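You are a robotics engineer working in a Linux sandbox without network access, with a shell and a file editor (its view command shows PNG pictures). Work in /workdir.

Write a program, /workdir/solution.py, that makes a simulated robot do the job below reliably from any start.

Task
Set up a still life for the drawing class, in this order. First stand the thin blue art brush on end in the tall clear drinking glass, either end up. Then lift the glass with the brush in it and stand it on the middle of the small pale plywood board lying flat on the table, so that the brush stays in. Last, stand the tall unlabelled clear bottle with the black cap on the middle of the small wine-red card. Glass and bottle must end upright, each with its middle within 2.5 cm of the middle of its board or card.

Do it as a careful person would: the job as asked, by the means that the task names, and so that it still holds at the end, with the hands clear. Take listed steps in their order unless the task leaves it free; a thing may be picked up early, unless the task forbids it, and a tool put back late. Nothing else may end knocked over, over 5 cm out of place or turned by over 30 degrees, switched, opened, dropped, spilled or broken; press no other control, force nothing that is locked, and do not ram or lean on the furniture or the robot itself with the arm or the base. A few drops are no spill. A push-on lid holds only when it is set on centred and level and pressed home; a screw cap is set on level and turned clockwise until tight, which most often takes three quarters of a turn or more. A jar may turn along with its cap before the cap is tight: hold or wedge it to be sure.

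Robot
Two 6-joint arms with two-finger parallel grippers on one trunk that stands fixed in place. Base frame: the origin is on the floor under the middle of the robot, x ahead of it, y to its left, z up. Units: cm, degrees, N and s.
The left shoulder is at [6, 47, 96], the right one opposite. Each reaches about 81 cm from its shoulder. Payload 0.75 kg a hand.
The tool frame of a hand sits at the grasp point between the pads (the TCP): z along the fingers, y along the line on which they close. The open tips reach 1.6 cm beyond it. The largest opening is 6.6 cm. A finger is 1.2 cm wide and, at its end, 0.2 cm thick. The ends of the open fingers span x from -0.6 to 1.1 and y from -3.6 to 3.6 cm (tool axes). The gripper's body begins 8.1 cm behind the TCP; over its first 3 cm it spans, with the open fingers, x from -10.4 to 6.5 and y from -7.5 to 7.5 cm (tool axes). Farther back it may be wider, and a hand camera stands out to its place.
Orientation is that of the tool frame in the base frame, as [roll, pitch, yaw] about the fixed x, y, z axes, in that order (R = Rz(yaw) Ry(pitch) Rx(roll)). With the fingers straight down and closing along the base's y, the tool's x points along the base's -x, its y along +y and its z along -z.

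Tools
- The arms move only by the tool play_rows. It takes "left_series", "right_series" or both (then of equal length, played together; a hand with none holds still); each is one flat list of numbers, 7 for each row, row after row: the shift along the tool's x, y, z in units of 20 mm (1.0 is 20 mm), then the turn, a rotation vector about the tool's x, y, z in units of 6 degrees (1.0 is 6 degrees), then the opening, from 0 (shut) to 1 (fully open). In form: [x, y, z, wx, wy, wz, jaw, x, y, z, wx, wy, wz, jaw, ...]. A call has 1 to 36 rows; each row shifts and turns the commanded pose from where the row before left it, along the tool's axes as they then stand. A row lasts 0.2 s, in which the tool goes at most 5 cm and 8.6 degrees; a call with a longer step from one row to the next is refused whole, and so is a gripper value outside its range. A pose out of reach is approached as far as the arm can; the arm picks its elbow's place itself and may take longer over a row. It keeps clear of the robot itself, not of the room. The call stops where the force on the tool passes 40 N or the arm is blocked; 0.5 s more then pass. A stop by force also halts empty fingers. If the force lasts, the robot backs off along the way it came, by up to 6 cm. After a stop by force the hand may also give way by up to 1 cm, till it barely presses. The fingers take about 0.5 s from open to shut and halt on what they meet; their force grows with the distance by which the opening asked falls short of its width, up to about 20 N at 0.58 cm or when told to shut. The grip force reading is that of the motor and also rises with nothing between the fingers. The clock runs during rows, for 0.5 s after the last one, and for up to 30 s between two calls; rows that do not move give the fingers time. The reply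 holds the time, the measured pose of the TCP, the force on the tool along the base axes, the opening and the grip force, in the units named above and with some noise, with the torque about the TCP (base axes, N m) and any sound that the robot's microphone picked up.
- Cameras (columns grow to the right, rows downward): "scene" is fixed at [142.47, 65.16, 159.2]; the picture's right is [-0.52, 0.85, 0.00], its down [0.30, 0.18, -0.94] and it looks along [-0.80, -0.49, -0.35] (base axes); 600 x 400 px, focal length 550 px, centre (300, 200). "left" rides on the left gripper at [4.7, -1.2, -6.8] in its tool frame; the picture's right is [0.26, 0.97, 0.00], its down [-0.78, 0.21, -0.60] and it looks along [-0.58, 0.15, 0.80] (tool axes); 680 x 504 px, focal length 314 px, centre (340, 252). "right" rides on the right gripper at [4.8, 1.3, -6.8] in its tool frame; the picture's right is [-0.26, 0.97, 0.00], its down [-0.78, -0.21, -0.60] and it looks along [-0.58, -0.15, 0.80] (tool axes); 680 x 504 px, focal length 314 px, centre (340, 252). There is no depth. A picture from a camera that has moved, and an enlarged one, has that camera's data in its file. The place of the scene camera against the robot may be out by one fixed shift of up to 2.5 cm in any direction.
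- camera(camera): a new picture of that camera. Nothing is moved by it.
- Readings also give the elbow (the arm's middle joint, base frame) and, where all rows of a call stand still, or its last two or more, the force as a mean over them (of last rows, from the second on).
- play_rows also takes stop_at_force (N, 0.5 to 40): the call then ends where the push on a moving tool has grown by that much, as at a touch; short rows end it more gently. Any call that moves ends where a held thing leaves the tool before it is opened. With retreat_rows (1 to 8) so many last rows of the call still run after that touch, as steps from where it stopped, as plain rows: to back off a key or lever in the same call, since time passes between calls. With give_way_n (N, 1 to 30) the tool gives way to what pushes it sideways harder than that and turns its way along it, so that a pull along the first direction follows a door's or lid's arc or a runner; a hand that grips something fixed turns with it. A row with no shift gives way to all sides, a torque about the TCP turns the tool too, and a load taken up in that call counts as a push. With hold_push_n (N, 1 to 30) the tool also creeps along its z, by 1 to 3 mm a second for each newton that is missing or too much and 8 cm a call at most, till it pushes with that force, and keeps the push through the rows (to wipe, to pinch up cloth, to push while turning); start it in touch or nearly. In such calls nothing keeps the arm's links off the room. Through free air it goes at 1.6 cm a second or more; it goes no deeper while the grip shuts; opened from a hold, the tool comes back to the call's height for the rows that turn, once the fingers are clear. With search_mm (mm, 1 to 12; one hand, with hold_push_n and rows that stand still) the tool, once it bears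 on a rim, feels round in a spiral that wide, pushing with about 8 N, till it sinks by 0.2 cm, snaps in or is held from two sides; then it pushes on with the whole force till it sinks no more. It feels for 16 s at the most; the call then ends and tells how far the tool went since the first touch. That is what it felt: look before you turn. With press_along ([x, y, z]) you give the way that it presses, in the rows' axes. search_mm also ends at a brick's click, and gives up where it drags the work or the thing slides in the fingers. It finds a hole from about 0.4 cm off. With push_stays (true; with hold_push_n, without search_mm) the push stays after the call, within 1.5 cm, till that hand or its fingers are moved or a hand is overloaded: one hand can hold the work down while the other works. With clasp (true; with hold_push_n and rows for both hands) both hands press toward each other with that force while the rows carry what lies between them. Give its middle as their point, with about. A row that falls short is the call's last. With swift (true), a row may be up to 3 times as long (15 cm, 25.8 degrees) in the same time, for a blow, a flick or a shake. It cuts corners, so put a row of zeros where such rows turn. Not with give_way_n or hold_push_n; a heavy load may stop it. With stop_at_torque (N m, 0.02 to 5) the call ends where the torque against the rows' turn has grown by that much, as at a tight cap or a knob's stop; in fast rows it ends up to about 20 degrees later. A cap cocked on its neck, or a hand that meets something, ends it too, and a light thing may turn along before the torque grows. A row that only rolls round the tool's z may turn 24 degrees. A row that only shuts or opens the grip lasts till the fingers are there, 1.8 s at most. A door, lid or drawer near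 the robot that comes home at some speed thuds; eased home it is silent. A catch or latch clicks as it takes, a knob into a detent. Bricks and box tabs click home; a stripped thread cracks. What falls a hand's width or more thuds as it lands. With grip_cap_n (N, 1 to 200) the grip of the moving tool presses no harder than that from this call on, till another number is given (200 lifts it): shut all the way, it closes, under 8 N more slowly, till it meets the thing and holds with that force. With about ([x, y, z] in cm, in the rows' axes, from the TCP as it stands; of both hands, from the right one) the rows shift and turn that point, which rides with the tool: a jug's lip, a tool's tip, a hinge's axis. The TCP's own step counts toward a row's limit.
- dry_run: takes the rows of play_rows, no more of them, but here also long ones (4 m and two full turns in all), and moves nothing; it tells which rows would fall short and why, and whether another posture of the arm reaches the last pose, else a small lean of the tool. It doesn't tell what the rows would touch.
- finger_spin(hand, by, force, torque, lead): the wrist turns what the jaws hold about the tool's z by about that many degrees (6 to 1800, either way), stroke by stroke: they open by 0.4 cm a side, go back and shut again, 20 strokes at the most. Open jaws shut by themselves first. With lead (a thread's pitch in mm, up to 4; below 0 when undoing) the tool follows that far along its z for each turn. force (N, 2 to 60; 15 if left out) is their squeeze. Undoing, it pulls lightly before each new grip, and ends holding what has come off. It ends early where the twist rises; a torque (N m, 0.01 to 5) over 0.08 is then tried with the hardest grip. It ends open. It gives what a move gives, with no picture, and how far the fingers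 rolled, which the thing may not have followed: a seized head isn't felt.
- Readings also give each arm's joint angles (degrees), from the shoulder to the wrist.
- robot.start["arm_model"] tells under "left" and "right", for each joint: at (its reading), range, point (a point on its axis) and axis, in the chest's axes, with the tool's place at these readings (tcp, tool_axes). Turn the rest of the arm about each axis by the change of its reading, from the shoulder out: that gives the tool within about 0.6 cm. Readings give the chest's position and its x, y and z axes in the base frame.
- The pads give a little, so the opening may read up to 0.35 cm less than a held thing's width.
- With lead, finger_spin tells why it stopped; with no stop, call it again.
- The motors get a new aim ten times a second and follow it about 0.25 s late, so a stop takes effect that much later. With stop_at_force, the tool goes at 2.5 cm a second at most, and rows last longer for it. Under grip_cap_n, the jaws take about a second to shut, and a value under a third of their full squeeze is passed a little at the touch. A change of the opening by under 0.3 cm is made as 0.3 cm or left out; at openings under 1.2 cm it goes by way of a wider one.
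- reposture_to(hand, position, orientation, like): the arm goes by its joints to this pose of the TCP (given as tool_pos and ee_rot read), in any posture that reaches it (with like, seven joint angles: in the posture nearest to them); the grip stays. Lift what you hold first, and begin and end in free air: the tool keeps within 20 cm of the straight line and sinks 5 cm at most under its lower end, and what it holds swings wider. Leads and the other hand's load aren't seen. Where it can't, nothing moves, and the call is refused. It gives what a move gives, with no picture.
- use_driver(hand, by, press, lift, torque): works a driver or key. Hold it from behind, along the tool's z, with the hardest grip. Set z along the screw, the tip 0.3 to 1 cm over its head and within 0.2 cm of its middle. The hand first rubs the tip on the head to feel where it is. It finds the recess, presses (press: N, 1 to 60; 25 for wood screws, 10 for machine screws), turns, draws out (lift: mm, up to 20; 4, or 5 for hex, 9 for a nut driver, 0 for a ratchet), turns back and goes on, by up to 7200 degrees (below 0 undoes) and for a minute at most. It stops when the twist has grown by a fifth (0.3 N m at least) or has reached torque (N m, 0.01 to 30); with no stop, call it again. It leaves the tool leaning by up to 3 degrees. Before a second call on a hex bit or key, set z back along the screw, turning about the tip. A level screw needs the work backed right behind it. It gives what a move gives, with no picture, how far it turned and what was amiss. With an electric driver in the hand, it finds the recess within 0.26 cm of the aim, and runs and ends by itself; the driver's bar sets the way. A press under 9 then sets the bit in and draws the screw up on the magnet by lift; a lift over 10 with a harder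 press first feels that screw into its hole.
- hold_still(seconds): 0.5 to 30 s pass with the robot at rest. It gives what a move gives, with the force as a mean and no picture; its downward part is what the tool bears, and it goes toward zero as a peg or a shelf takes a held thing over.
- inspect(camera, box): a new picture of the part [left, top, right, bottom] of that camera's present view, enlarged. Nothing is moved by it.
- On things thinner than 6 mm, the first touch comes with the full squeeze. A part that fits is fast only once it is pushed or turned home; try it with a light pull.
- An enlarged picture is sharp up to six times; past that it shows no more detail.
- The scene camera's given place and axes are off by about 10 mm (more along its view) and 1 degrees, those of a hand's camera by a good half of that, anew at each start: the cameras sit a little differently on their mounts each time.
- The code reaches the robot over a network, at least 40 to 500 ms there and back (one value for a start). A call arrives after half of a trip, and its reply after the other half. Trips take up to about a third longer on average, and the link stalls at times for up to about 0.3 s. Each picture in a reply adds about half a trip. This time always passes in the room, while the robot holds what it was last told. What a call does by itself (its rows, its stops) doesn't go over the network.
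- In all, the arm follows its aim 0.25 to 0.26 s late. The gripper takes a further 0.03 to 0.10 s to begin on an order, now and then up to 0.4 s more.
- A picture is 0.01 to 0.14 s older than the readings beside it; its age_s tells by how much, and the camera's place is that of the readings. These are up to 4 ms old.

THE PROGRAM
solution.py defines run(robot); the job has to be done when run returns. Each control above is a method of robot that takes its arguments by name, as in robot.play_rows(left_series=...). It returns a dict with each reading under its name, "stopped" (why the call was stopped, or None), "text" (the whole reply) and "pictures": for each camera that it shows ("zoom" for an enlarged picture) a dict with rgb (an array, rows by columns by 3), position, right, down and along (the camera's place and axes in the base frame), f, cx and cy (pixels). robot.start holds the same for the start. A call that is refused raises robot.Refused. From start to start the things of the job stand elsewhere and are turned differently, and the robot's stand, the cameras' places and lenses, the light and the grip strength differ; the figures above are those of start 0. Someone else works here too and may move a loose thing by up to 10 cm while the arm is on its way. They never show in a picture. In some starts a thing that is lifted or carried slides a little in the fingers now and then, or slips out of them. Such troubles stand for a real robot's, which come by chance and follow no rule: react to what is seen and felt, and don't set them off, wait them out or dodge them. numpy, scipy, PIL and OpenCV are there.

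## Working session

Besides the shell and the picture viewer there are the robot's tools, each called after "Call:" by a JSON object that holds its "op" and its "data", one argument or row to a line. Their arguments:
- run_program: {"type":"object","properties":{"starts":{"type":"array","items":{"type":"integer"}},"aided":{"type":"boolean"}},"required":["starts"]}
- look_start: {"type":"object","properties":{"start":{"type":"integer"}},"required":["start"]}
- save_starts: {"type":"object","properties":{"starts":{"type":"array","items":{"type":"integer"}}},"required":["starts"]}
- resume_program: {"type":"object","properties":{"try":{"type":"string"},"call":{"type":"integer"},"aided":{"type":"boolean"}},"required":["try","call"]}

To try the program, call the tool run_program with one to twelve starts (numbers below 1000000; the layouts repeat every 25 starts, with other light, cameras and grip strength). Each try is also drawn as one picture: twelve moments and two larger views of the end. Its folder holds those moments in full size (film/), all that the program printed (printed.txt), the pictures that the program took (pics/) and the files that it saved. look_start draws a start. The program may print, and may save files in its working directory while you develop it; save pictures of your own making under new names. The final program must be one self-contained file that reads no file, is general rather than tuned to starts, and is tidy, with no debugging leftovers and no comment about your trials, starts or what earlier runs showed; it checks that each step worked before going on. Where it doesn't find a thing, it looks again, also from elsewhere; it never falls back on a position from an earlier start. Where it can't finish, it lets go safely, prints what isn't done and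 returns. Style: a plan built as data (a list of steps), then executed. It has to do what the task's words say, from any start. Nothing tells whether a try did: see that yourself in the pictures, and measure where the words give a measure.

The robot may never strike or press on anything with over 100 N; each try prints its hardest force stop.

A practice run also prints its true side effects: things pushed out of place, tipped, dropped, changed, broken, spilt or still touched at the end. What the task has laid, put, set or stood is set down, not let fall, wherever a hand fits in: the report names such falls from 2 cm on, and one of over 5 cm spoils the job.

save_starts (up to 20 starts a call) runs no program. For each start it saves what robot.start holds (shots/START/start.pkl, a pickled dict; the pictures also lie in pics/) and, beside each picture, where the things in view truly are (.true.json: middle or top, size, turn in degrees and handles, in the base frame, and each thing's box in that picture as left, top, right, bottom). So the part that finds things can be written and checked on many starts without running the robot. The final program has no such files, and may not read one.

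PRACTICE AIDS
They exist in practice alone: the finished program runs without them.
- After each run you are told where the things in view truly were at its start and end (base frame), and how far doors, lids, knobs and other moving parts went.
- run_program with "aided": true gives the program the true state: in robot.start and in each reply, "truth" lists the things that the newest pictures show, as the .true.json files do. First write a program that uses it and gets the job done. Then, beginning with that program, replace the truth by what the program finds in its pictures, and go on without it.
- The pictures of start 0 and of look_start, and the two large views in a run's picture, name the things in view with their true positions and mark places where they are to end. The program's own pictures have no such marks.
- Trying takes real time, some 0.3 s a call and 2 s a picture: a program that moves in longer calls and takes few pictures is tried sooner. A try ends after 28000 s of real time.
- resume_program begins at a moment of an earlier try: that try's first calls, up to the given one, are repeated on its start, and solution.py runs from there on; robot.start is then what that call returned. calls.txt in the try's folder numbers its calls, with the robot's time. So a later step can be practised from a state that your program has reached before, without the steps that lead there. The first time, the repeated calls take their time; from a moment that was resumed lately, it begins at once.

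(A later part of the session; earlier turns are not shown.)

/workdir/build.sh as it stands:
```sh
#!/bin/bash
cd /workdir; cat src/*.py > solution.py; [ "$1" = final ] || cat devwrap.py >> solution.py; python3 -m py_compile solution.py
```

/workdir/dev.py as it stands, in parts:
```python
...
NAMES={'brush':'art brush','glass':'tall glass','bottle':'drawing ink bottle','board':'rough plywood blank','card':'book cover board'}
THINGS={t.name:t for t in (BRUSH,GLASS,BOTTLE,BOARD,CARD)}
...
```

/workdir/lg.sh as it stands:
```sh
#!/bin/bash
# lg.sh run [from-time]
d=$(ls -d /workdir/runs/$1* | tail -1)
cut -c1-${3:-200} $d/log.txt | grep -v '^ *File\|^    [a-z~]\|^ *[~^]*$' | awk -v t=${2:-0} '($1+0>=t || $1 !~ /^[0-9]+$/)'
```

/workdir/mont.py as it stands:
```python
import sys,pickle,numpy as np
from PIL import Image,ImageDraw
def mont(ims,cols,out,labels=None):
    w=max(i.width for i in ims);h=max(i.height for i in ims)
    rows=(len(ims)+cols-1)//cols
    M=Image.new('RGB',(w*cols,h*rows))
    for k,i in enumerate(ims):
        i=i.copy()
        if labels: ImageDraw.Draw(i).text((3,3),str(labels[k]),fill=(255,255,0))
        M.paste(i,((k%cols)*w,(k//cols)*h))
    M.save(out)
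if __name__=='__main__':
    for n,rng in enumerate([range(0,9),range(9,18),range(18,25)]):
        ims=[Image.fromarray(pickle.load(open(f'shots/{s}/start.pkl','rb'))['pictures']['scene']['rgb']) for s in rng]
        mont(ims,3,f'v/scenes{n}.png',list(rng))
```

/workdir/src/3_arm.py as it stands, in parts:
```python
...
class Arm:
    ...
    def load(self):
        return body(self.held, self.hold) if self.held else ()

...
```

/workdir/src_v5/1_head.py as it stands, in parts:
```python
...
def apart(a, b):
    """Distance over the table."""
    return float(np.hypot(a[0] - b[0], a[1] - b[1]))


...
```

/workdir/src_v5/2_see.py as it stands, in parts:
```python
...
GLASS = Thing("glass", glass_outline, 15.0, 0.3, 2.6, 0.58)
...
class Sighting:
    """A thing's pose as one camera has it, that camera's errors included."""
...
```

```bash
cd /workdir && ./build.sh
```

```text
(no output)
```

Call:
{"op": "run_program", "data": {
  "starts": [114],
  "aided": true
}}

```text
start 114: the program ran to its end; ended at 384 s after 170 calls; force stops 0; side effects: none; picture: runs/029_start114/film.png
truly, at the start (base frame, cm): art brush middle [62.1, -34.4, 90.5], turned 21.0 degrees; tall glass middle [60.3, -24.4, 97.5], turned 91.0 degrees; rough plywood blank middle [51.8, -10.1, 90.9], turned 89.0 degrees; drawing ink bottle middle [71.5, 16.1, 101.4], turned 60.0 degrees; book cover board middle [53.6, 21.3, 90.1], turned -41.0 degrees
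truly, at the end (base frame, cm): art brush middle [52.1, -11.6, 104.1], turned 92.0 degrees; tall glass middle [51.8, -9.7, 99.3], turned 101.0 degrees; rough plywood blank middle [51.8, -10.1, 90.9], turned 89.0 degrees; drawing ink bottle middle [53.7, 20.7, 101.7], turned 63.0 degrees; book cover board middle [53.6, 21.3, 90.1], turned -41.0 degrees; lid middle [53.7, 20.7, 112.6], turned 63.0 degrees
truly, parts that move: lino brayer roller turns from 0 (shut) to 360 (open) degrees: -4 at the start, -4 to -4 on the way, -4 at the end; soap spray bottle trigger turns from 0 (shut) to 20 (open) degrees: -0 at the start, -0 to -0 on the way, -0 at the end; wide brayer roller turns from 0 (shut) to 360 (open) degrees: -1.5 at the start, -1.5 to -1.5 on the way, -1.5 at the end
Done.
OFF glass 0.4 bottle 0.6
```

```bash
cd /workdir && cp final_v5.py solution.py && ./lg.sh 029_start114 190 140 | grep -v "touch\| [rl] to\|brush 0" | head -75
```

```text
  195   v21 glass near 0.71 [ 53.29 -11.19 109.09] lean [ 0.4 -0.3] place [ 53.3 -11.2 109.1]  true [ 53.3  -9.7 101.5]
  197   v22 glass near 0.73 [ 53.11 -11.14 108.45] lean [ 0.8 -0.3] place [ 53.1 -11.2 108.5]  true [ 53.   -9.6 101. ]
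  203   v23 board near 0.87 [50.73 -9.52 90.83] lean [ 1.1 -2.2] place [ 51.3 -10.7  91.7]  true [ 51.8 -10.1  90.9]
  203   v23 glass near 0.67 [ 54.8  -10.21 108.61] lean [1.1 0.2] place [ 55.1 -10.2 108.5]  true [ 53.   -9.6 101. ]
  206   v24 glass near 0.70 [ 52.05 -12.5  107.97] lean [1.9 0.1] place [ 52.1 -12.5 108. ]  true [ 51.8 -11.1 100.5]
  206   v25 board near 0.91 [50.72 -9.47 90.82] lean [ 1.  -2.2] place [ 51.3 -10.7  91.7]  true [ 51.8 -10.1  90.9]
  206   v25 glass near 0.68 [ 53.8  -11.6  108.18] lean [2.3 0.5] place [ 54.4 -11.5 107.9]  true [ 51.8 -11.1 100.5]
  210   v26 glass near 0.72 [ 51.94 -11.6  108.9 ] lean [ 0.7 -0.5] place [ 52.  -11.6 108.9]  true [ 51.9 -10.  101.4]
  222 right jaw 6.6 -> 6.61 [ 51.63 -11.49 103.38] brush[ 52.1 -11.6 104.1] glass[51.8 -9.7 99.3]
  226   v27 glass near 0.71 [ 52.04 -11.28 106.54] lean [1.8 0.1] place [ 52.1 -11.3 106.7]  true [51.8 -9.7 99.3]
  229 CHECK stand the brush in the glass
  231   v28 glass near 0.67 [ 52.73 -11.98 107.51] lean [ 0.7 -0.6] place [ 52.9 -12.1 107.4]  true [51.8 -9.7 99.3]
  238   v29 glass near 0.62 [ 51.27  -8.13 108.14] lean [-1.6 -2.8] place [ 50.8  -9.  107.3]  true [51.8 -9.7 99.3]
  238   -> True
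  238 CHECK stand the glass on the board
  241   v30 board near 0.92 [51.7  -7.59 92.72] lean [-0.7 -2.5] place [51.4 -8.9 92.4]  true [ 51.8 -10.1  90.9]
  241   v30 glass near 0.68 [ 52.38 -11.38 107.26] lean [-1.  -1.8] place [ 52.1 -11.8 106.9]  true [51.8 -9.7 99.3]
  241   -> True
  241 DO stand the bottle on the card
  246 move bottle [54.21 20.33 90.3 ] ('left', -4, -1)
  258   v31 bottle near 0.71 [ 70.72  14.36 112.86] lean [-1.4  1.7] place [ 70.5  14.7 112.3]  true [ 71.5  16.1 101.4]
  262   v32 bottle near 0.71 [ 70.57  14.49 112.74] lean [-1.3  1.8] place [ 70.4  14.7 112.3]  true [ 71.5  16.1 101.4]
  264   v33 bottle near 0.72 [ 70.58  14.66 112.62] lean [-1.2  1.8] place [ 70.5  14.8 112.3]  true [ 71.5  16.1 101.4]
  269 left jaw 0 -> 2.96 [ 70.19  14.78 110.17] bottle[ 71.5  16.1 101.4]
  269   v34 bottle near 0.55 [ 70.82  14.8  112.54] lean [-0.9  1.8] place [ 70.8  14.9 112.4]  true [ 71.5  16.1 101.4]
  276   v35 bottle near 0.55 [ 70.69  14.9  114.79] lean [-1.6  1.9] place [ 70.6  15.  114.5]  true [ 71.6  16.1 103.6]
  278   v36 bottle near 0.56 [ 68.59  15.08 114.63] lean [-1.5  1.6] place [ 68.5  15.1 114.4]  true [ 69.5  16.3 103.5]
  284   v37 bottle near 0.53 [ 54.17  20.54 115.39] lean [-1.8  2.6] place [ 54.1  20.6 115.1]  true [ 55.1  21.6 104.3]
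  287   v38 bottle near 0.50 [ 54.08  20.45 114.6 ] lean [-2.   2.8] place [ 54.   20.6 114.3]  true [ 55.1  21.5 103.5]
  294   v39 card near 0.81 [54.93 23.32 91.87] lean [-0.5 -2. ] place [54.6 21.9 90.7]  true [53.6 21.3 90.1]
  294   v39 bottle near 0.35 [ 55.58  20.41 113.6 ] lean [-1.7 -0.1] place [ 55.1  20.4 113.2] NO true [ 55.1  21.6 103.5]
  302   v40 card near 0.79 [56.61 27.35 86.89] lean [3.8 0.8] place [58.7 27.8 89.7]  true [53.6 21.3 90.1]
  302   v40 bottle near 0.33 [ 56.73  24.91 115.94] lean [-1.  -1.7] place [ 56.6  24.8 114.6] NO true [ 55.1  21.6 103.5]
  306   v41 bottle near 0.56 [ 59.23  28.32 114.63] lean [-1.6  2.3] place [ 59.2  28.4 114.4]  true [ 60.1  29.4 103.7]
  313   v42 card near 1.00 [55.34 22.97 91.9 ] lean [-0.4 -2.3] place [55.1 21.4 90.4]  true [53.6 21.3 90.1]
  313   v42 bottle near 0.15 [ 55.44  23.86 112.81] lean [0.6 1.7] place [ 55.6  24.4 114. ] NO true [ 60.1  29.4 103.7]
  317   v43 bottle near 0.57 [ 55.5   21.45 114.47] lean [-1.   2.2] place [ 55.5  21.5 114.3]  true [ 56.3  22.6 103.4]
  320   v44 card near 0.80 [54.55 24.   92.02] lean [-0.1 -2.4] place [54.5 22.3 90.7]  true [53.6 21.3 90.1]
  320   v44 bottle near 0.34 [ 57.59  21.77 113.82] lean [-0.7 -1.3] place [ 57.4  21.4 113. ] NO true [ 56.3  22.6 103.4]
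  328   v45 card near 0.84 [53.14 25.02 91.79] lean [-0.5 -2.8] place [52.9 23.6 90.3]  true [53.6 21.3 90.1]
  328   v45 bottle near 0.38 [ 60.92  23.68 112.47] lean [ 2.6 -0.4] place [ 61.2  23.6 113.9]  true [ 56.3  22.6 103.4]
  331   v46 bottle near 0.55 [ 52.73  20.6  114.44] lean [-1.   1.4] place [ 52.7  20.7 114.3]  true [ 53.5  21.9 103.3]
  331   v47 card near 0.77 [53.16 25.   91.67] lean [-0.3 -2.3] place [53.  23.9 90.5]  true [53.6 21.3 90.1]
  331   v47 bottle near 0.46 [ 54.68  20.74 114.98] lean [ 0.3 -2. ] place [ 54.7  20.6 114.3]  true [ 53.5  21.9 103.3]
  334   v48 bottle near 0.54 [ 52.62  19.73 114.7 ] lean [-1.3  2.7] place [ 52.6  19.8 114.5]  true [ 53.5  20.8 103.5]
  346 left jaw 4.93 -> 4.94 [ 52.    19.54 110.22] bottle[ 53.7  20.7 101.7]
  349 left jaw 6.6 -> 6.61 [ 51.85  19.3  109.37] bottle[ 53.7  20.7 101.7]
  351   v49 bottle near 0.62 [ 52.85  19.34 112.79] lean [-0.8  2.2] place [ 52.8  19.4 112.6]  true [ 53.7  20.7 101.7]
  354 CHECK stand the brush in the glass
  357   v50 glass near 0.59 [ 50.51  -8.37 108.47] lean [-1.4 -3.6] place [ 50.2  -9.2 107.5]  true [51.8 -9.7 99.3]
  364   v51 glass near 0.81 [ 52.99 -10.8  108.4 ] lean [-0. -2.] place [ 53.  -11.4 107.7]  true [51.8 -9.7 99.3]
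  364   -> True
  364 CHECK stand the glass on the board
  366   v52 board near 0.83 [ 53.57 -10.74  93.25] lean [-1.1 -1.8] place [ 53.  -11.7  92.3]  true [ 51.8 -10.1  90.9]
  366   v52 glass near 0.78 [ 52.81 -11.43 107.23] lean [-0.3 -0.1] place [ 52.7 -11.4 107.2]  true [51.8 -9.7 99.3]
  366   -> True
  366 CHECK stand the bottle on the card
  370   v53 card near 0.88 [54.56 18.82 90.98] lean [-1.3  1.7] place [53.8 19.8 90.4]  true [53.6 21.3 90.1]
  370   v53 bottle near 0.73 [ 54.71  21.25 113.14] lean [-0.7  1. ] place [ 54.6  21.5 112.9]  true [ 53.7  20.7 101.7]
  370   -> True
```

```bash
cd /workdir && awk '$2>=225&&$2<=229 || $2>=405&&$2<=409' runs/028_start114/calls.txt; printf 'def run(robot):\n    robot.hold_still(seconds=0.5)\n' > solution.py
```

```text
93 225.8 s play_rows
94 227.9 s play_rows
95 228.0 s camera
190 405.8 s play_rows
191 407.9 s play_rows
192 408.1 s camera
```

Call:
{"op": "resume_program", "data": {
  "try": "028_start114",
  "call": 94,
  "aided": true
}}

```text
start 114: the program ran to its end; ended at 229 s after 1 calls; force stops 0; side effects: none; picture: runs/030_start114/film.png
truly, at the start (base frame, cm): art brush middle [62.1, -34.4, 90.5], turned 21.0 degrees; tall glass middle [60.3, -24.4, 97.5], turned 91.0 degrees; rough plywood blank middle [51.8, -10.1, 90.9], turned 89.0 degrees; drawing ink bottle middle [71.5, 16.1, 101.4], turned 60.0 degrees; book cover board middle [53.6, 21.3, 90.1], turned -41.0 degrees
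truly, at the end (base frame, cm): art brush middle [53.8, -10.1, 104.3], turned -162.0 degrees; tall glass middle [52.0, -11.0, 99.3], turned 90.0 degrees; rough plywood blank middle [51.8, -10.1, 90.9], turned 89.0 degrees; drawing ink bottle middle [71.5, 16.1, 101.4], turned 60.0 degrees; book cover board middle [53.6, 21.3, 90.1], turned -41.0 degrees; lid middle [71.5, 16.1, 112.3], turned 60.0 degrees; lino brayer roller middle [82.5, -26.4, 92.0], turned to -4.0 degrees (shut 0.0, open 360.0); lid middle [89.0, 24.5, 98.1], turned -87.0 degrees
truly, parts that move: lino brayer roller turns from 0 (shut) to 360 (open) degrees: -4 at the start, -4 to -4 on the way, -4 at the end; wide brayer roller turns from 0 (shut) to 360 (open) degrees: -1.5 at the start, -1.5 to -1.5 on the way, -1.5 at the end
```

Call:
{"op": "resume_program", "data": {
  "try": "028_start114",
  "call": 191,
  "aided": true
}}

```text
start 114: the program ran to its end; ended at 409 s after 1 calls; force stops 0; side effects: none; picture: runs/031_start114/film.png
truly, at the start (base frame, cm): art brush middle [62.1, -34.4, 90.5], turned 21.0 degrees; tall glass middle [60.3, -24.4, 97.5], turned 91.0 degrees; rough plywood blank middle [51.8, -10.1, 90.9], turned 89.0 degrees; drawing ink bottle middle [71.5, 16.1, 101.4], turned 60.0 degrees; book cover board middle [53.6, 21.3, 90.1], turned -41.0 degrees
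truly, at the end (base frame, cm): art brush middle [54.2, -9.7, 104.3], turned 177.0 degrees; tall glass middle [52.2, -10.1, 99.3], turned 93.0 degrees; rough plywood blank middle [51.8, -10.1, 90.9], turned 89.0 degrees; drawing ink bottle middle [55.9, 23.3, 101.7], turned 64.0 degrees; book cover board middle [53.6, 21.3, 90.1], turned -41.0 degrees; lid middle [55.9, 23.3, 112.6], turned 64.0 degrees; lid middle [89.0, 24.5, 98.1], turned -87.0 degrees; wipes tub middle [89.0, 24.5, 94.1], turned -87.0 degrees
truly, parts that move: lino brayer roller turns from 0 (shut) to 360 (open) degrees: -4 at the start, -4 to -4 on the way, -4 at the end
```

```bash
cd /workdir && cp final_v5.py solution.py && cmp solution.py runs/028_start123/solution.py && echo restored; sed -n '70,95p;165,192p' runs/028_start114/calls.txt | tr '\n' ';'
```

```text
restored
70 190.5 s play_rows;71 192.0 s play_rows;72 192.2 s camera;73 196.7 s play_rows;74 196.8 s camera;75 203.0 s play_rows;76 203.2 s camera;77 205.9 s play_rows;78 206.0 s camera;79 208.2 s play_rows;80 208.4 s camera;81 209.4 s camera;82 211.8 s play_rows;83 212.0 s camera;84 214.2 s play_rows;85 214.4 s camera;86 216.5 s play_rows;87 217.8 s play_rows;88 219.1 s play_rows;89 220.3 s play_rows;90 221.6 s play_rows;91 222.8 s play_rows;92 224.5 s play_rows;93 225.8 s play_rows;94 227.9 s play_rows;95 228.0 s camera;165 361.2 s play_rows;166 362.7 s play_rows;167 364.0 s play_rows;168 364.2 s camera;169 366.7 s play_rows;170 366.9 s camera;171 371.7 s play_rows;172 371.9 s camera;173 374.1 s play_rows;174 375.4 s play_rows;175 375.5 s camera;176 382.0 s play_rows;177 382.2 s camera;178 389.8 s play_rows;179 389.9 s camera;180 392.4 s play_rows;181 392.6 s camera;182 394.6 s play_rows;183 395.9 s play_rows;184 397.2 s play_rows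;185 398.4 s play_rows;186 399.7 s play_rows;187 401.0 s play_rows;188 402.6 s play_rows;189 404.1 s play_rows;190 405.8 s play_rows;191 407.9 s play_rows;192 408.1 s camera;
```

```bash
cd /workdir && cat > q9.py <<'EOF'
from dev import *
rows=[]
for d in sorted(glob.glob('runs/02[3-69]_start*')):
    try: L=pickle.load(open(d+'/log.pkl','rb'))
    except Exception: continue
    V=[e for e in L if e[0]=='view']; last=None
    for i,e in enumerate(L):
        if e[0]=='search' and e[3] in('glass','bottle') and e[4] is not None and e[7] and (e[5]==(5,) or e[6].get('credit')==0.18):
            th=THINGS[e[3]]; tg='board' if th is GLASS else 'card'
            prev=[p for p in L[max(0,i-4):i] if p[0]=='search' and p[1]==e[1] and p[3]==tg and p[7]]
            if not prev or e[7][2]<th.enough-e[6].get('credit',.1): continue
            T={t['name']:np.array(t['centre']) for t in V[e[1]][4] or []}
            if NAMES[tg] not in T or NAMES[th.name] not in T: continue
            st=[p for p in L[:i] if p[0]=='state' and p[1]==e[1]]
            middle=st[-1][4][tg][0]; s=Sighting(e[7][0],e[7][1],e[2][0],e[7][2])
            if apart(middle,e[4])>6: continue
            foot=s.foot(th,e[4][2]-th.height); err=(foot-middle-(T[NAMES[th.name]]-T[NAMES[tg]]))[:2]
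            rows.append((th.name,'check' if e[5]==(5,) else 'watch',np.hypot(*err),d[5:],e[1],e[7][2],max(p[7][2] for p in prev),apart(foot,middle)))
for n in('glass','bottle'):
    for k in('check','watch'):
        R=[r for r in rows if r[:2]==(n,k)]; E=np.array([r[2] for r in R])
        print(n,k,len(E),'median/90/98/max',np.percentile(E,[50,90,98,100]))
        for r in sorted(R,key=lambda r:-r[2])[:4]: print('    %.1f %s v%d score %.2f slab %.2f est %.1f'%r[2:])
EOF
OMP_NUM_THREADS=1 python q9.py
```

```text
glass check 82 median/90/98/max [0.33 0.54 0.96 1.24]
    1.2 024_start62 v46 score 0.72 slab 0.70 est 0.9
    1.0 024_start57 v28 score 0.70 slab 0.79 est 1.1
    0.9 026_start89 v64 score 0.77 slab 0.73 est 0.7
    0.8 023_start50 v48 score 0.66 slab 0.71 est 0.5
glass watch 79 median/90/98/max [ 0.36  1.82  8.48 10.51]
    10.5 026_start86 v35 score 0.67 slab 0.90 est 3.6
    8.6 026_start81 v22 score 0.63 slab 0.76 est 1.0
    8.4 026_start82 v31 score 0.67 slab 0.67 est 2.2
    7.8 026_start84 v26 score 0.53 slab 0.61 est 1.9
bottle check 39 median/90/98/max [0.18 0.34 0.63 0.71]
    0.7 025_start69 v58 score 0.71 slab 0.81 est 1.4
    0.6 026_start85 v49 score 0.76 slab 0.86 est 0.7
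    0.5 024_start68 v80 score 0.75 slab 0.87 est 0.6
    0.4 026_start81 v49 score 0.76 slab 0.90 est 0.7
bottle watch 79 median/90/98/max [ 0.35  5.21  8.96 10.24]
    10.2 026_start86 v54 score 0.54 slab 0.95 est 1.5
    9.5 026_start81 v39 score 0.65 slab 0.88 est 1.7
    8.5 026_start87 v38 score 0.41 slab 0.70 est 1.7
    7.9 026_start88 v61 score 0.50 slab 0.90 est 3.1
```

Call:
{"op": "run_program", "data": {
  "starts": [124,128,133,138,139,143,149,153,155,164,168,172],
  "aided": false
}}

```text
start 124: the program ran to its end; ended at 304 s after 145 calls; force stops 0; side effects: none; picture: runs/032_start124/film.png
truly, at the start (base frame, cm): art brush middle [59.9, -37.5, 90.5], turned -131.0 degrees; tall glass middle [43.2, -38.0, 97.5], turned -26.0 degrees; rough plywood blank middle [55.0, -7.6, 90.9], turned -173.0 degrees; drawing ink bottle middle [48.9, 18.2, 101.4], turned -60.0 degrees; book cover board middle [47.0, 7.9, 90.1], turned -90.0 degrees; lid middle [48.9, 18.2, 112.3], turned -60.0 degrees
truly, at the end (base frame, cm): art brush middle [53.3, -6.7, 103.9], turned 117.0 degrees; tall glass middle [53.9, -7.8, 99.3], turned 27.0 degrees; rough plywood blank middle [55.0, -7.6, 90.9], turned -173.0 degrees; drawing ink bottle middle [46.8, 7.6, 101.7], turned -61.0 degrees; book cover board middle [47.0, 7.9, 90.1], turned -90.0 degrees; lid middle [46.8, 7.6, 112.6], turned -61.0 degrees
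truly, parts that move: lino brayer roller turns from 0 (shut) to 360 (open) degrees: -4 at the start, -4 to -4 on the way, -4 at the end; wide brayer roller turns from 0 (shut) to 360 (open) degrees: -1.5 at the start, -1.5 to -1.5 on the way, -1.5 at the end
Done.

start 128: the program ran to its end; ended at 335 s after 138 calls; force stops 0; side effects: none; picture: runs/032_start128/film.png
truly, at the start (base frame, cm): art brush middle [61.4, -34.4, 90.5], turned -150.0 degrees; tall glass middle [45.2, -25.3, 97.5], turned 141.0 degrees; rough plywood blank middle [46.2, -4.4, 90.9], turned 92.0 degrees; drawing ink bottle middle [63.5, 30.5, 101.4], turned -49.0 degrees; book cover board middle [44.1, 14.0, 90.1], turned 178.0 degrees; lid middle [63.5, 30.5, 112.3], turned -49.0 degrees
truly, at the end (base frame, cm): art brush middle [47.3, -3.0, 103.8], turned 73.0 degrees; tall glass middle [47.0, -4.2, 99.3], turned 152.0 degrees; rough plywood blank middle [46.2, -4.4, 90.9], turned 92.0 degrees; drawing ink bottle middle [44.6, 14.0, 101.7], turned -68.0 degrees; book cover board middle [44.1, 14.0, 90.1], turned 178.0 degrees; lid middle [44.6, 14.0, 112.6], turned -68.0 degrees
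truly, parts that move: lino brayer roller turns from 0 (shut) to 360 (open) degrees: -4 at the start, -4 to -4 on the way, -4 at the end; wide brayer roller turns from 0 (shut) to 360 (open) degrees: -1.5 at the start, -1.5 to -1.5 on the way, -1.5 at the end; soap spray bottle trigger turns from 0 (shut) to 20 (open) degrees: -0 at the start, -0 to -0 on the way, -0 at the end
Done.

start 133: the program ran to its end; ended at 357 s after 138 calls; force stops 0; side effects: none; picture: runs/032_start133/film.png
truly, at the start (base frame, cm): art brush middle [64.8, -34.1, 90.5], turned 73.0 degrees; tall glass middle [54.9, -26.7, 97.5], turned -83.0 degrees; rough plywood blank middle [63.0, -8.5, 90.9], turned 85.0 degrees; drawing ink bottle middle [65.0, 28.7, 101.4], turned 42.0 degrees; book cover board middle [49.7, 17.5, 90.1], turned -168.0 degrees; lid middle [65.0, 28.7, 112.3], turned 42.0 degrees
truly, at the end (base frame, cm): art brush middle [62.2, -8.2, 104.0], turned -68.0 degrees; tall glass middle [62.8, -9.7, 99.3], turned -47.0 degrees; rough plywood blank middle [63.0, -8.5, 90.9], turned 85.0 degrees; drawing ink bottle middle [50.0, 17.8, 101.7], turned 32.0 degrees; book cover board middle [49.7, 17.5, 90.1], turned -168.0 degrees; lid middle [50.0, 17.8, 112.6], turned 32.0 degrees
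truly, parts that move: lino brayer roller turns from 0 (shut) to 360 (open) degrees: -4 at the start, -4 to -4 on the way, -4 at the end; wide brayer roller turns from 0 (shut) to 360 (open) degrees: -1.5 at the start, -1.5 to -1.5 on the way, -1.5 at the end; soap spray bottle trigger turns from 0 (shut) to 20 (open) degrees: -0 at the start, -0 to -0 on the way, -0 at the end
Done.

start 138: the program ran to its end; ended at 451 s after 163 calls; force stops 0; side effects: none; picture: runs/032_start138/film.png
truly, at the start (base frame, cm): art brush middle [58.8, -25.9, 90.5], turned -142.0 degrees; tall glass middle [59.0, -7.5, 97.5], turned 174.0 degrees; rough plywood blank middle [50.3, 7.7, 90.9], turned 98.0 degrees; drawing ink bottle middle [60.6, 33.6, 101.4], turned 157.0 degrees; book cover board middle [47.1, 28.6, 90.1], turned -163.0 degrees; lid middle [60.6, 33.6, 112.3], turned 156.0 degrees
truly, at the end (base frame, cm): art brush middle [50.0, 8.0, 103.8], turned 99.0 degrees; tall glass middle [50.2, 6.8, 99.3], turned -155.0 degrees; rough plywood blank middle [50.3, 7.7, 90.9], turned 98.0 degrees; drawing ink bottle middle [46.0, 28.3, 101.7], turned 152.0 degrees; book cover board middle [47.1, 28.6, 90.1], turned -163.0 degrees; lid middle [46.0, 28.3, 112.6], turned 152.0 degrees
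truly, parts that move: lino brayer roller turns from 0 (shut) to 360 (open) degrees: -4 at the start, -4 to -4 on the way, -4 at the end; wide brayer roller turns from 0 (shut) to 360 (open) degrees: -1.5 at the start, -1.5 to -1.5 on the way, -1.5 at the end; soap spray bottle trigger turns from 0 (shut) to 20 (open) degrees: -0 at the start, -0 to -0 on the way, -0 at the end
Trouble: the brush isn't where it was.
Done.

start 139: the program ran to its end; ended at 369 s after 161 calls; force stops 0; side effects: none; picture: runs/032_start139/film.png
truly, at the start (base frame, cm): art brush middle [62.1, -34.4, 90.5], turned 21.0 degrees; tall glass middle [60.3, -24.4, 97.5], turned 91.0 degrees; rough plywood blank middle [51.8, -10.1, 90.9], turned 89.0 degrees; drawing ink bottle middle [71.5, 16.1, 101.4], turned 60.0 degrees; book cover board middle [53.6, 21.3, 90.1], turned -41.0 degrees
truly, at the end (base frame, cm): art brush middle [53.3, -12.1, 104.2], turned 108.0 degrees; tall glass middle [52.1, -10.5, 99.3], turned 102.0 degrees; rough plywood blank middle [51.8, -10.1, 90.9], turned 89.0 degrees; drawing ink bottle middle [54.2, 21.8, 101.7], turned 64.0 degrees; book cover board middle [53.6, 21.3, 90.1], turned -41.0 degrees; lid middle [54.2, 21.8, 112.6], turned 64.0 degrees
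truly, parts that move: lino brayer roller turns from 0 (shut) to 360 (open) degrees: -4 at the start, -4 to -4 on the way, -4 at the end; soap spray bottle trigger turns from 0 (shut) to 20 (open) degrees: -0 at the start, -0 to -0 on the way, -0 at the end; wide brayer roller turns from 0 (shut) to 360 (open) degrees: -1.5 at the start, -1.5 to -1.5 on the way, -1.5 at the end
Done.

start 143: the program ran to its end; ended at 463 s after 230 calls; force stops 0; side effects: none; picture: runs/032_start143/film.png
truly, at the start (base frame, cm): art brush middle [59.8, -13.9, 90.5], turned -83.0 degrees; tall glass middle [50.7, -12.7, 97.5], turned 30.0 degrees; rough plywood blank middle [57.2, 6.1, 90.9], turned -2.0 degrees; drawing ink bottle middle [58.1, 41.7, 101.4], turned -13.0 degrees; book cover board middle [45.9, 35.4, 90.1], turned 144.0 degrees; lid middle [58.1, 41.7, 112.3], turned -13.0 degrees
truly, at the end (base frame, cm): art brush middle [57.9, 6.3, 103.8], turned 34.0 degrees; tall glass middle [56.9, 5.5, 99.3], turned 10.0 degrees; rough plywood blank middle [57.2, 6.1, 90.9], turned -2.0 degrees; drawing ink bottle middle [45.5, 36.7, 101.7], turned -17.0 degrees; book cover board middle [45.9, 35.4, 90.1], turned 144.0 degrees; lid middle [45.5, 36.7, 112.6], turned -17.0 degrees
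truly, parts that move: lino brayer roller turns from 0 (shut) to 360 (open) degrees: -4 at the start, -4 to -4 on the way, -4 at the end; wide brayer roller turns from 0 (shut) to 360 (open) degrees: -1.5 at the start, -1.5 to -1.5 on the way, -1.5 at the end
Trouble: the fingers missed the brush.
Done.

start 149: the program ran to its end; ended at 330 s after 149 calls; force stops 0; side effects: none; picture: runs/032_start149/film.png
truly, at the start (base frame, cm): art brush middle [59.9, -37.5, 90.5], turned -131.0 degrees; tall glass middle [43.2, -38.0, 97.5], turned -26.0 degrees; rough plywood blank middle [55.0, -7.6, 90.9], turned -173.0 degrees; drawing ink bottle middle [48.9, 18.2, 101.4], turned -60.0 degrees; book cover board middle [47.0, 7.9, 90.1], turned -90.0 degrees; lid middle [48.9, 18.2, 112.3], turned -60.0 degrees
truly, at the end (base frame, cm): art brush middle [53.1, -7.0, 103.9], turned 126.0 degrees; tall glass middle [54.1, -7.8, 99.3], turned 33.0 degrees; rough plywood blank middle [55.0, -7.6, 90.9], turned -173.0 degrees; drawing ink bottle middle [47.5, 8.0, 101.7], turned -60.0 degrees; book cover board middle [47.0, 7.9, 90.1], turned -90.0 degrees; lid middle [47.5, 8.0, 112.6], turned -60.0 degrees
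truly, parts that move: lino brayer roller turns from 0 (shut) to 360 (open) degrees: -4 at the start, -4 to -4 on the way, -4 at the end; wide brayer roller turns from 0 (shut) to 360 (open) degrees: -1.5 at the start, -1.5 to -1.5 on the way, -1.5 at the end
Done.

start 153: the program ran to its end; ended at 374 s after 145 calls; force stops 0; side effects: none; picture: runs/032_start153/film.png
truly, at the start (base frame, cm): art brush middle [61.4, -34.4, 90.5], turned -150.0 degrees; tall glass middle [45.2, -25.3, 97.5], turned 141.0 degrees; rough plywood blank middle [46.2, -4.4, 90.9], turned 92.0 degrees; drawing ink bottle middle [63.5, 30.5, 101.4], turned -49.0 degrees; book cover board middle [44.1, 14.0, 90.1], turned 178.0 degrees; lid middle [63.5, 30.5, 112.3], turned -49.0 degrees
truly, at the end (base frame, cm): art brush middle [47.2, -3.1, 103.8], turned 78.0 degrees; tall glass middle [46.9, -4.3, 99.3], turned 157.0 degrees; rough plywood blank middle [46.2, -4.4, 90.9], turned 92.0 degrees; drawing ink bottle middle [44.4, 13.4, 101.7], turned -68.0 degrees; book cover board middle [44.1, 14.0, 90.1], turned 178.0 degrees; lid middle [44.4, 13.4, 112.6], turned -68.0 degrees
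truly, parts that move: lino brayer roller turns from 0 (shut) to 360 (open) degrees: -4 at the start, -4 to -4 on the way, -4 at the end; wide brayer roller turns from 0 (shut) to 360 (open) degrees: -1.5 at the start, -1.5 to -1.5 on the way, -1.5 at the end; soap spray bottle trigger turns from 0 (shut) to 20 (open) degrees: -0 at the start, -0 to -0 on the way, -0 at the end
Done.

start 155: the program ran to its end; ended at 386 s after 168 calls; force stops 0; side effects: none; picture: runs/032_start155/film.png
truly, at the start (base frame, cm): art brush middle [66.3, -26.2, 90.5], turned 129.0 degrees; tall glass middle [52.7, -10.8, 97.5], turned 90.0 degrees; rough plywood blank middle [59.3, 2.6, 90.9], turned 10.0 degrees; drawing ink bottle middle [69.3, 20.7, 101.4], turned -164.0 degrees; book cover board middle [53.9, 21.0, 90.1], turned 104.0 degrees
truly, at the end (base frame, cm): art brush middle [58.7, 3.8, 104.2], turned 124.0 degrees; tall glass middle [59.6, 2.3, 99.3], turned 89.0 degrees; rough plywood blank middle [59.3, 2.6, 90.9], turned 10.0 degrees; drawing ink bottle middle [53.5, 21.1, 101.7], turned -167.0 degrees; book cover board middle [53.9, 21.0, 90.1], turned 104.0 degrees; lid middle [53.5, 21.1, 112.6], turned -167.0 degrees
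truly, parts that move: lino brayer roller turns from 0 (shut) to 360 (open) degrees: -4 at the start, -4 to -4 on the way, -4 at the end; wide brayer roller turns from 0 (shut) to 360 (open) degrees: -1.5 at the start, -1.5 to -1.5 on the way, -1.5 at the end; soap spray bottle trigger turns from 0 (shut) to 20 (open) degrees: -0 at the start, -0 to -0 on the way, -0 at the end
Trouble: the right arm fell short: stopped in row 6 (right hand): the held thing left the tool; the commanded pose is now the measured one.
Done.

start 164: the program ran to its end; ended at 351 s after 167 calls; force stops 0; side effects: none; picture: runs/032_start164/film.png
truly, at the start (base frame, cm): art brush middle [62.1, -34.4, 90.5], turned 21.0 degrees; tall glass middle [60.3, -24.4, 97.5], turned 91.0 degrees; rough plywood blank middle [51.8, -10.1, 90.9], turned 89.0 degrees; drawing ink bottle middle [71.5, 16.1, 101.4], turned 60.0 degrees; book cover board middle [53.6, 21.3, 90.1], turned -41.0 degrees
truly, at the end (base frame, cm): art brush middle [52.6, -8.2, 104.3], turned -110.0 degrees; tall glass middle [51.8, -9.9, 99.3], turned 99.0 degrees; rough plywood blank middle [51.8, -10.1, 90.9], turned 89.0 degrees; drawing ink bottle middle [54.3, 22.1, 101.7], turned 64.0 degrees; book cover board middle [53.6, 21.3, 90.1], turned -41.0 degrees; lid middle [54.3, 22.1, 112.6], turned 64.0 degrees
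truly, parts that move: lino brayer roller turns from 0 (shut) to 360 (open) degrees: -4 at the start, -4 to -4 on the way, -4 at the end; soap spray bottle trigger turns from 0 (shut) to 20 (open) degrees: -0 at the start, -0 to -0 on the way, -0 at the end; wide brayer roller turns from 0 (shut) to 360 (open) degrees: -1.5 at the start, -1.5 to -1.5 on the way, -1.5 at the end
Done.

start 168: the program ran to its end; ended at 443 s after 185 calls; force stops 0; side effects: none; picture: runs/032_start168/film.png
truly, at the start (base frame, cm): art brush middle [59.8, -13.9, 90.5], turned -83.0 degrees; tall glass middle [50.7, -12.7, 97.5], turned 30.0 degrees; rough plywood blank middle [57.2, 6.1, 90.9], turned -2.0 degrees; drawing ink bottle middle [58.1, 41.7, 101.4], turned -13.0 degrees; book cover board middle [45.9, 35.4, 90.1], turned 144.0 degrees; lid middle [58.1, 41.7, 112.3], turned -13.0 degrees
truly, at the end (base frame, cm): art brush middle [58.1, 7.7, 104.1], turned 43.0 degrees; tall glass middle [57.2, 6.3, 99.3], turned 34.0 degrees; rough plywood blank middle [57.2, 6.1, 90.9], turned -2.0 degrees; drawing ink bottle middle [46.0, 34.9, 101.7], turned -16.0 degrees; book cover board middle [45.9, 35.4, 90.1], turned 144.0 degrees; lid middle [46.0, 34.9, 112.6], turned -16.0 degrees
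truly, parts that move: lino brayer roller turns from 0 (shut) to 360 (open) degrees: -4 at the start, -4 to -4 on the way, -4 at the end; wide brayer roller turns from 0 (shut) to 360 (open) degrees: -1.5 at the start, -1.5 to -1.5 on the way, -1.5 at the end
Done.

start 172: the program ran to its end; ended at 321 s after 146 calls; force stops 0; side effects: none; picture: runs/032_start172/film.png
truly, at the start (base frame, cm): art brush middle [61.2, -36.0, 90.5], turned 152.0 degrees; tall glass middle [56.6, -16.5, 97.5], turned -95.0 degrees; rough plywood blank middle [58.5, 3.7, 90.9], turned 82.0 degrees; drawing ink bottle middle [65.7, 33.6, 101.4], turned 79.0 degrees; book cover board middle [49.9, 24.5, 90.1], turned 77.0 degrees; lid middle [65.7, 33.6, 112.3], turned 79.0 degrees
truly, at the end (base frame, cm): art brush middle [57.8, 3.5, 103.9], turned 119.0 degrees; tall glass middle [58.1, 2.2, 99.3], turned -43.0 degrees; rough plywood blank middle [58.5, 3.7, 90.9], turned 82.0 degrees; drawing ink bottle middle [50.2, 24.2, 101.7], turned 71.0 degrees; book cover board middle [49.9, 24.5, 90.1], turned 77.0 degrees; lid middle [50.2, 24.2, 112.6], turned 71.0 degrees
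truly, parts that move: lino brayer roller turns from 0 (shut) to 360 (open) degrees: -4 at the start, -4 to -4 on the way, -4 at the end; wide brayer roller turns from 0 (shut) to 360 (open) degrees: -1.5 at the start, -1.5 to -1.5 on the way, -1.5 at the end; soap spray bottle trigger turns from 0 (shut) to 20 (open) degrees: -0 at the start, -0 to -0 on the way, -0 at the end
Done.
```

```bash
cd /workdir && cmp solution.py final_v5.py && echo same && python3 -m py_compile solution.py && wc -l solution.py && ls; ls -d */*155* 2>/dev/null; find . -maxdepth 3 -type d -name '*155*' | head
```

```text
same
1479 solution.py
__pycache__
base.py
build.sh
calib.pkl
calib1.py
calib2.py
col.py
collect.py
data.py
dev.py
devwrap.py
e1.py
e10.py
e2.py
e3.py
e4.py
e5.py
e6.py
e7.py
e8.py
e9.py
ed.py
ed1.py
final_v5.py
fing.py
fing2.py
kin.py
lg.sh
mont.py
p1.py
p10.py
p2.py
p3.py
p4.py
p5.py
p6.py
p7.py
p8.py
p9.py
pics
q1.py
q2.py
q3.py
q4.py
q5.py
q6.py
q7.py
q8.py
q9.py
runs
scen.py
shots
show1.py
show2.py
showlog.py
solution.py
src
src_v1
src_v2
src_v3
src_v4
src_v5
start0
summ.py
sv.py
sv2.py
t1.py
t2.py
t3.py
t4.py
t5.py
t6.py
td.py
v
vs.py
z.py
runs/032_start155
./runs/032_start155
```

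```bash
cd /workdir/runs/032_start155 && ls . film && cat printed.txt && grep -n -i -B4 -A6 'left the\|leaves\|slip' calls.txt | cut -c1-260 | head -60
```

```text
.:
calls.txt
film
film.png
pics
printed.txt
solution.py

film:
00_0s.png
01_33s.png
02_54s.png
03_70s.png
04_89s.png
05_118s.png
06_149s.png
07_196s.png
08_236s.png
09_280s.png
10_331s.png
11_386s.png
Trouble: the right arm fell short: stopped in row 6 (right hand): the held thing left the tool; the commanded pose is now the measured one.
Done.
```

```bash
cd /workdir/runs/032_start155 && cut -c1-200 calls.txt | head -150
```

```text
1 6.0 s play_rows
2 6.2 s camera
3 22.6 s play_rows
4 22.8 s camera
5 33.0 s play_rows
6 33.1 s camera
7 36.0 s play_rows
8 36.2 s camera
9 39.8 s play_rows
10 39.9 s camera
11 43.3 s play_rows
12 43.4 s camera
13 46.3 s play_rows
14 46.5 s camera
15 50.1 s play_rows
16 54.2 s play_rows
17 54.4 s camera
18 57.2 s play_rows
19 57.4 s camera
20 59.2 s play_rows
21 60.9 s play_rows
22 61.1 s camera
23 62.5 s play_rows
24 63.8 s play_rows
25 65.1 s play_rows
26 66.4 s play_rows
27 67.7 s play_rows
28 69.0 s play_rows
29 70.4 s play_rows
30 71.7 s play_rows
31 73.0 s play_rows
32 74.7 s play_rows
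33 76.2 s play_rows
34 77.9 s play_rows
35 80.2 s play_rows
36 82.6 s play_rows
37 84.5 s play_rows
38 86.4 s play_rows
39 89.4 s play_rows
40 89.6 s camera
41 93.6 s play_rows
42 93.8 s camera
43 101.2 s play_rows
44 101.4 s camera
45 105.1 s play_rows
46 105.3 s camera
47 109.7 s play_rows
48 109.9 s camera
49 114.7 s play_rows
50 114.9 s camera
51 117.9 s play_rows
52 118.1 s camera
53 119.9 s play_rows
54 121.6 s play_rows
55 121.8 s camera
56 123.2 s play_rows
57 124.5 s play_rows
58 125.8 s play_rows
59 127.0 s play_rows
60 128.3 s play_rows
61 129.6 s play_rows
62 130.9 s play_rows
63 132.2 s play_rows
64 133.5 s play_rows
65 135.1 s play_rows
66 136.8 s play_rows
67 138.4 s play_rows
68 140.7 s play_rows
69 148.7 s play_rows
70 149.9 s play_rows
71 155.8 s play_rows
72 156.0 s camera
73 164.5 s play_rows
74 169.9 s play_rows
75 170.1 s camera
76 173.0 s play_rows
77 177.6 s play_rows
78 180.2 s play_rows
79 183.0 s play_rows
80 184.7 s play_rows
81 186.7 s play_rows
82 186.8 s camera
83 195.5 s play_rows
84 200.6 s play_rows
85 200.8 s camera
86 209.9 s play_rows
87 217.9 s play_rows
88 223.0 s play_rows
89 223.1 s camera
90 226.3 s play_rows
91 226.6 s camera
92 229.1 s play_rows
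93 229.3 s camera
94 231.0 s play_rows
95 231.2 s camera
96 234.2 s play_rows
97 235.8 s play_rows
98 236.0 s camera
99 239.1 s play_rows
100 240.6 s play_rows
101 240.8 s camera
102 245.6 s play_rows
103 245.8 s camera
104 252.1 s play_rows
105 252.3 s camera
106 254.5 s play_rows
107 254.7 s camera
108 256.7 s play_rows
109 258.0 s play_rows
110 259.3 s play_rows
111 260.5 s play_rows
112 261.8 s play_rows
113 264.3 s play_rows
114 265.9 s play_rows
115 268.3 s play_rows
116 268.5 s camera
117 271.9 s play_rows
118 273.3 s play_rows
119 273.4 s camera
120 280.5 s play_rows
121 280.7 s camera
122 287.9 s play_rows
123 288.1 s camera
124 295.2 s play_rows
125 297.4 s play_rows
126 297.6 s camera
127 300.5 s play_rows
128 300.6 s camera
129 303.0 s play_rows
130 303.2 s camera
131 306.3 s play_rows
132 308.1 s play_rows
133 308.3 s camera
134 310.7 s play_rows
135 312.1 s play_rows
136 313.4 s play_rows
137 313.6 s camera
138 318.6 s play_rows
139 318.7 s camera
140 320.9 s play_rows
141 322.2 s play_rows
142 322.4 s camera
143 329.0 s play_rows
144 329.1 s camera
145 331.4 s play_rows
146 331.6 s camera
147 333.6 s play_rows
148 334.9 s play_rows
149 336.2 s play_rows
150 337.5 s play_rows
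```

View /workdir/runs/032_start155/film.png

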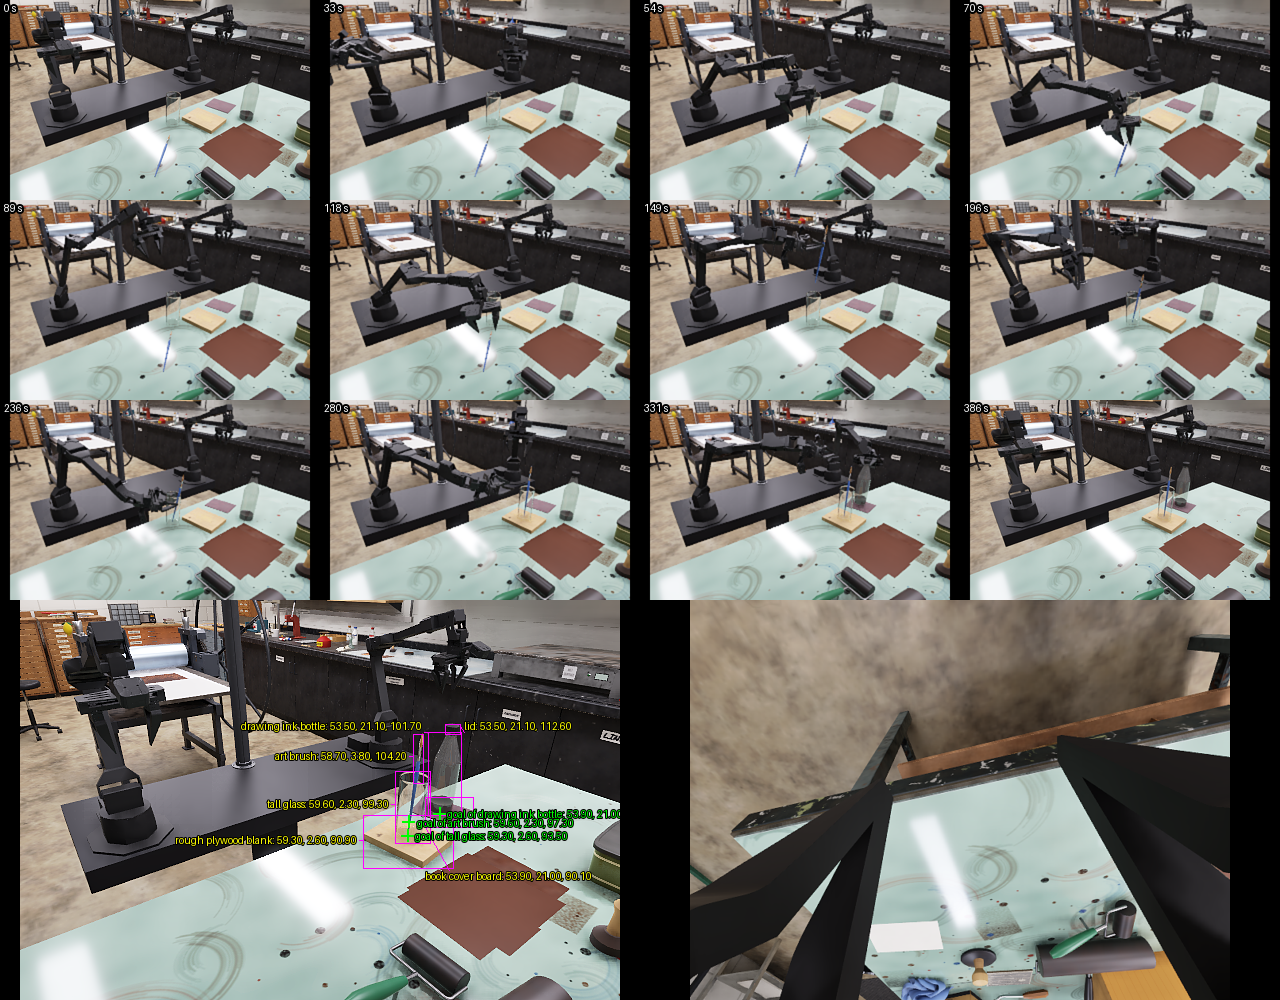

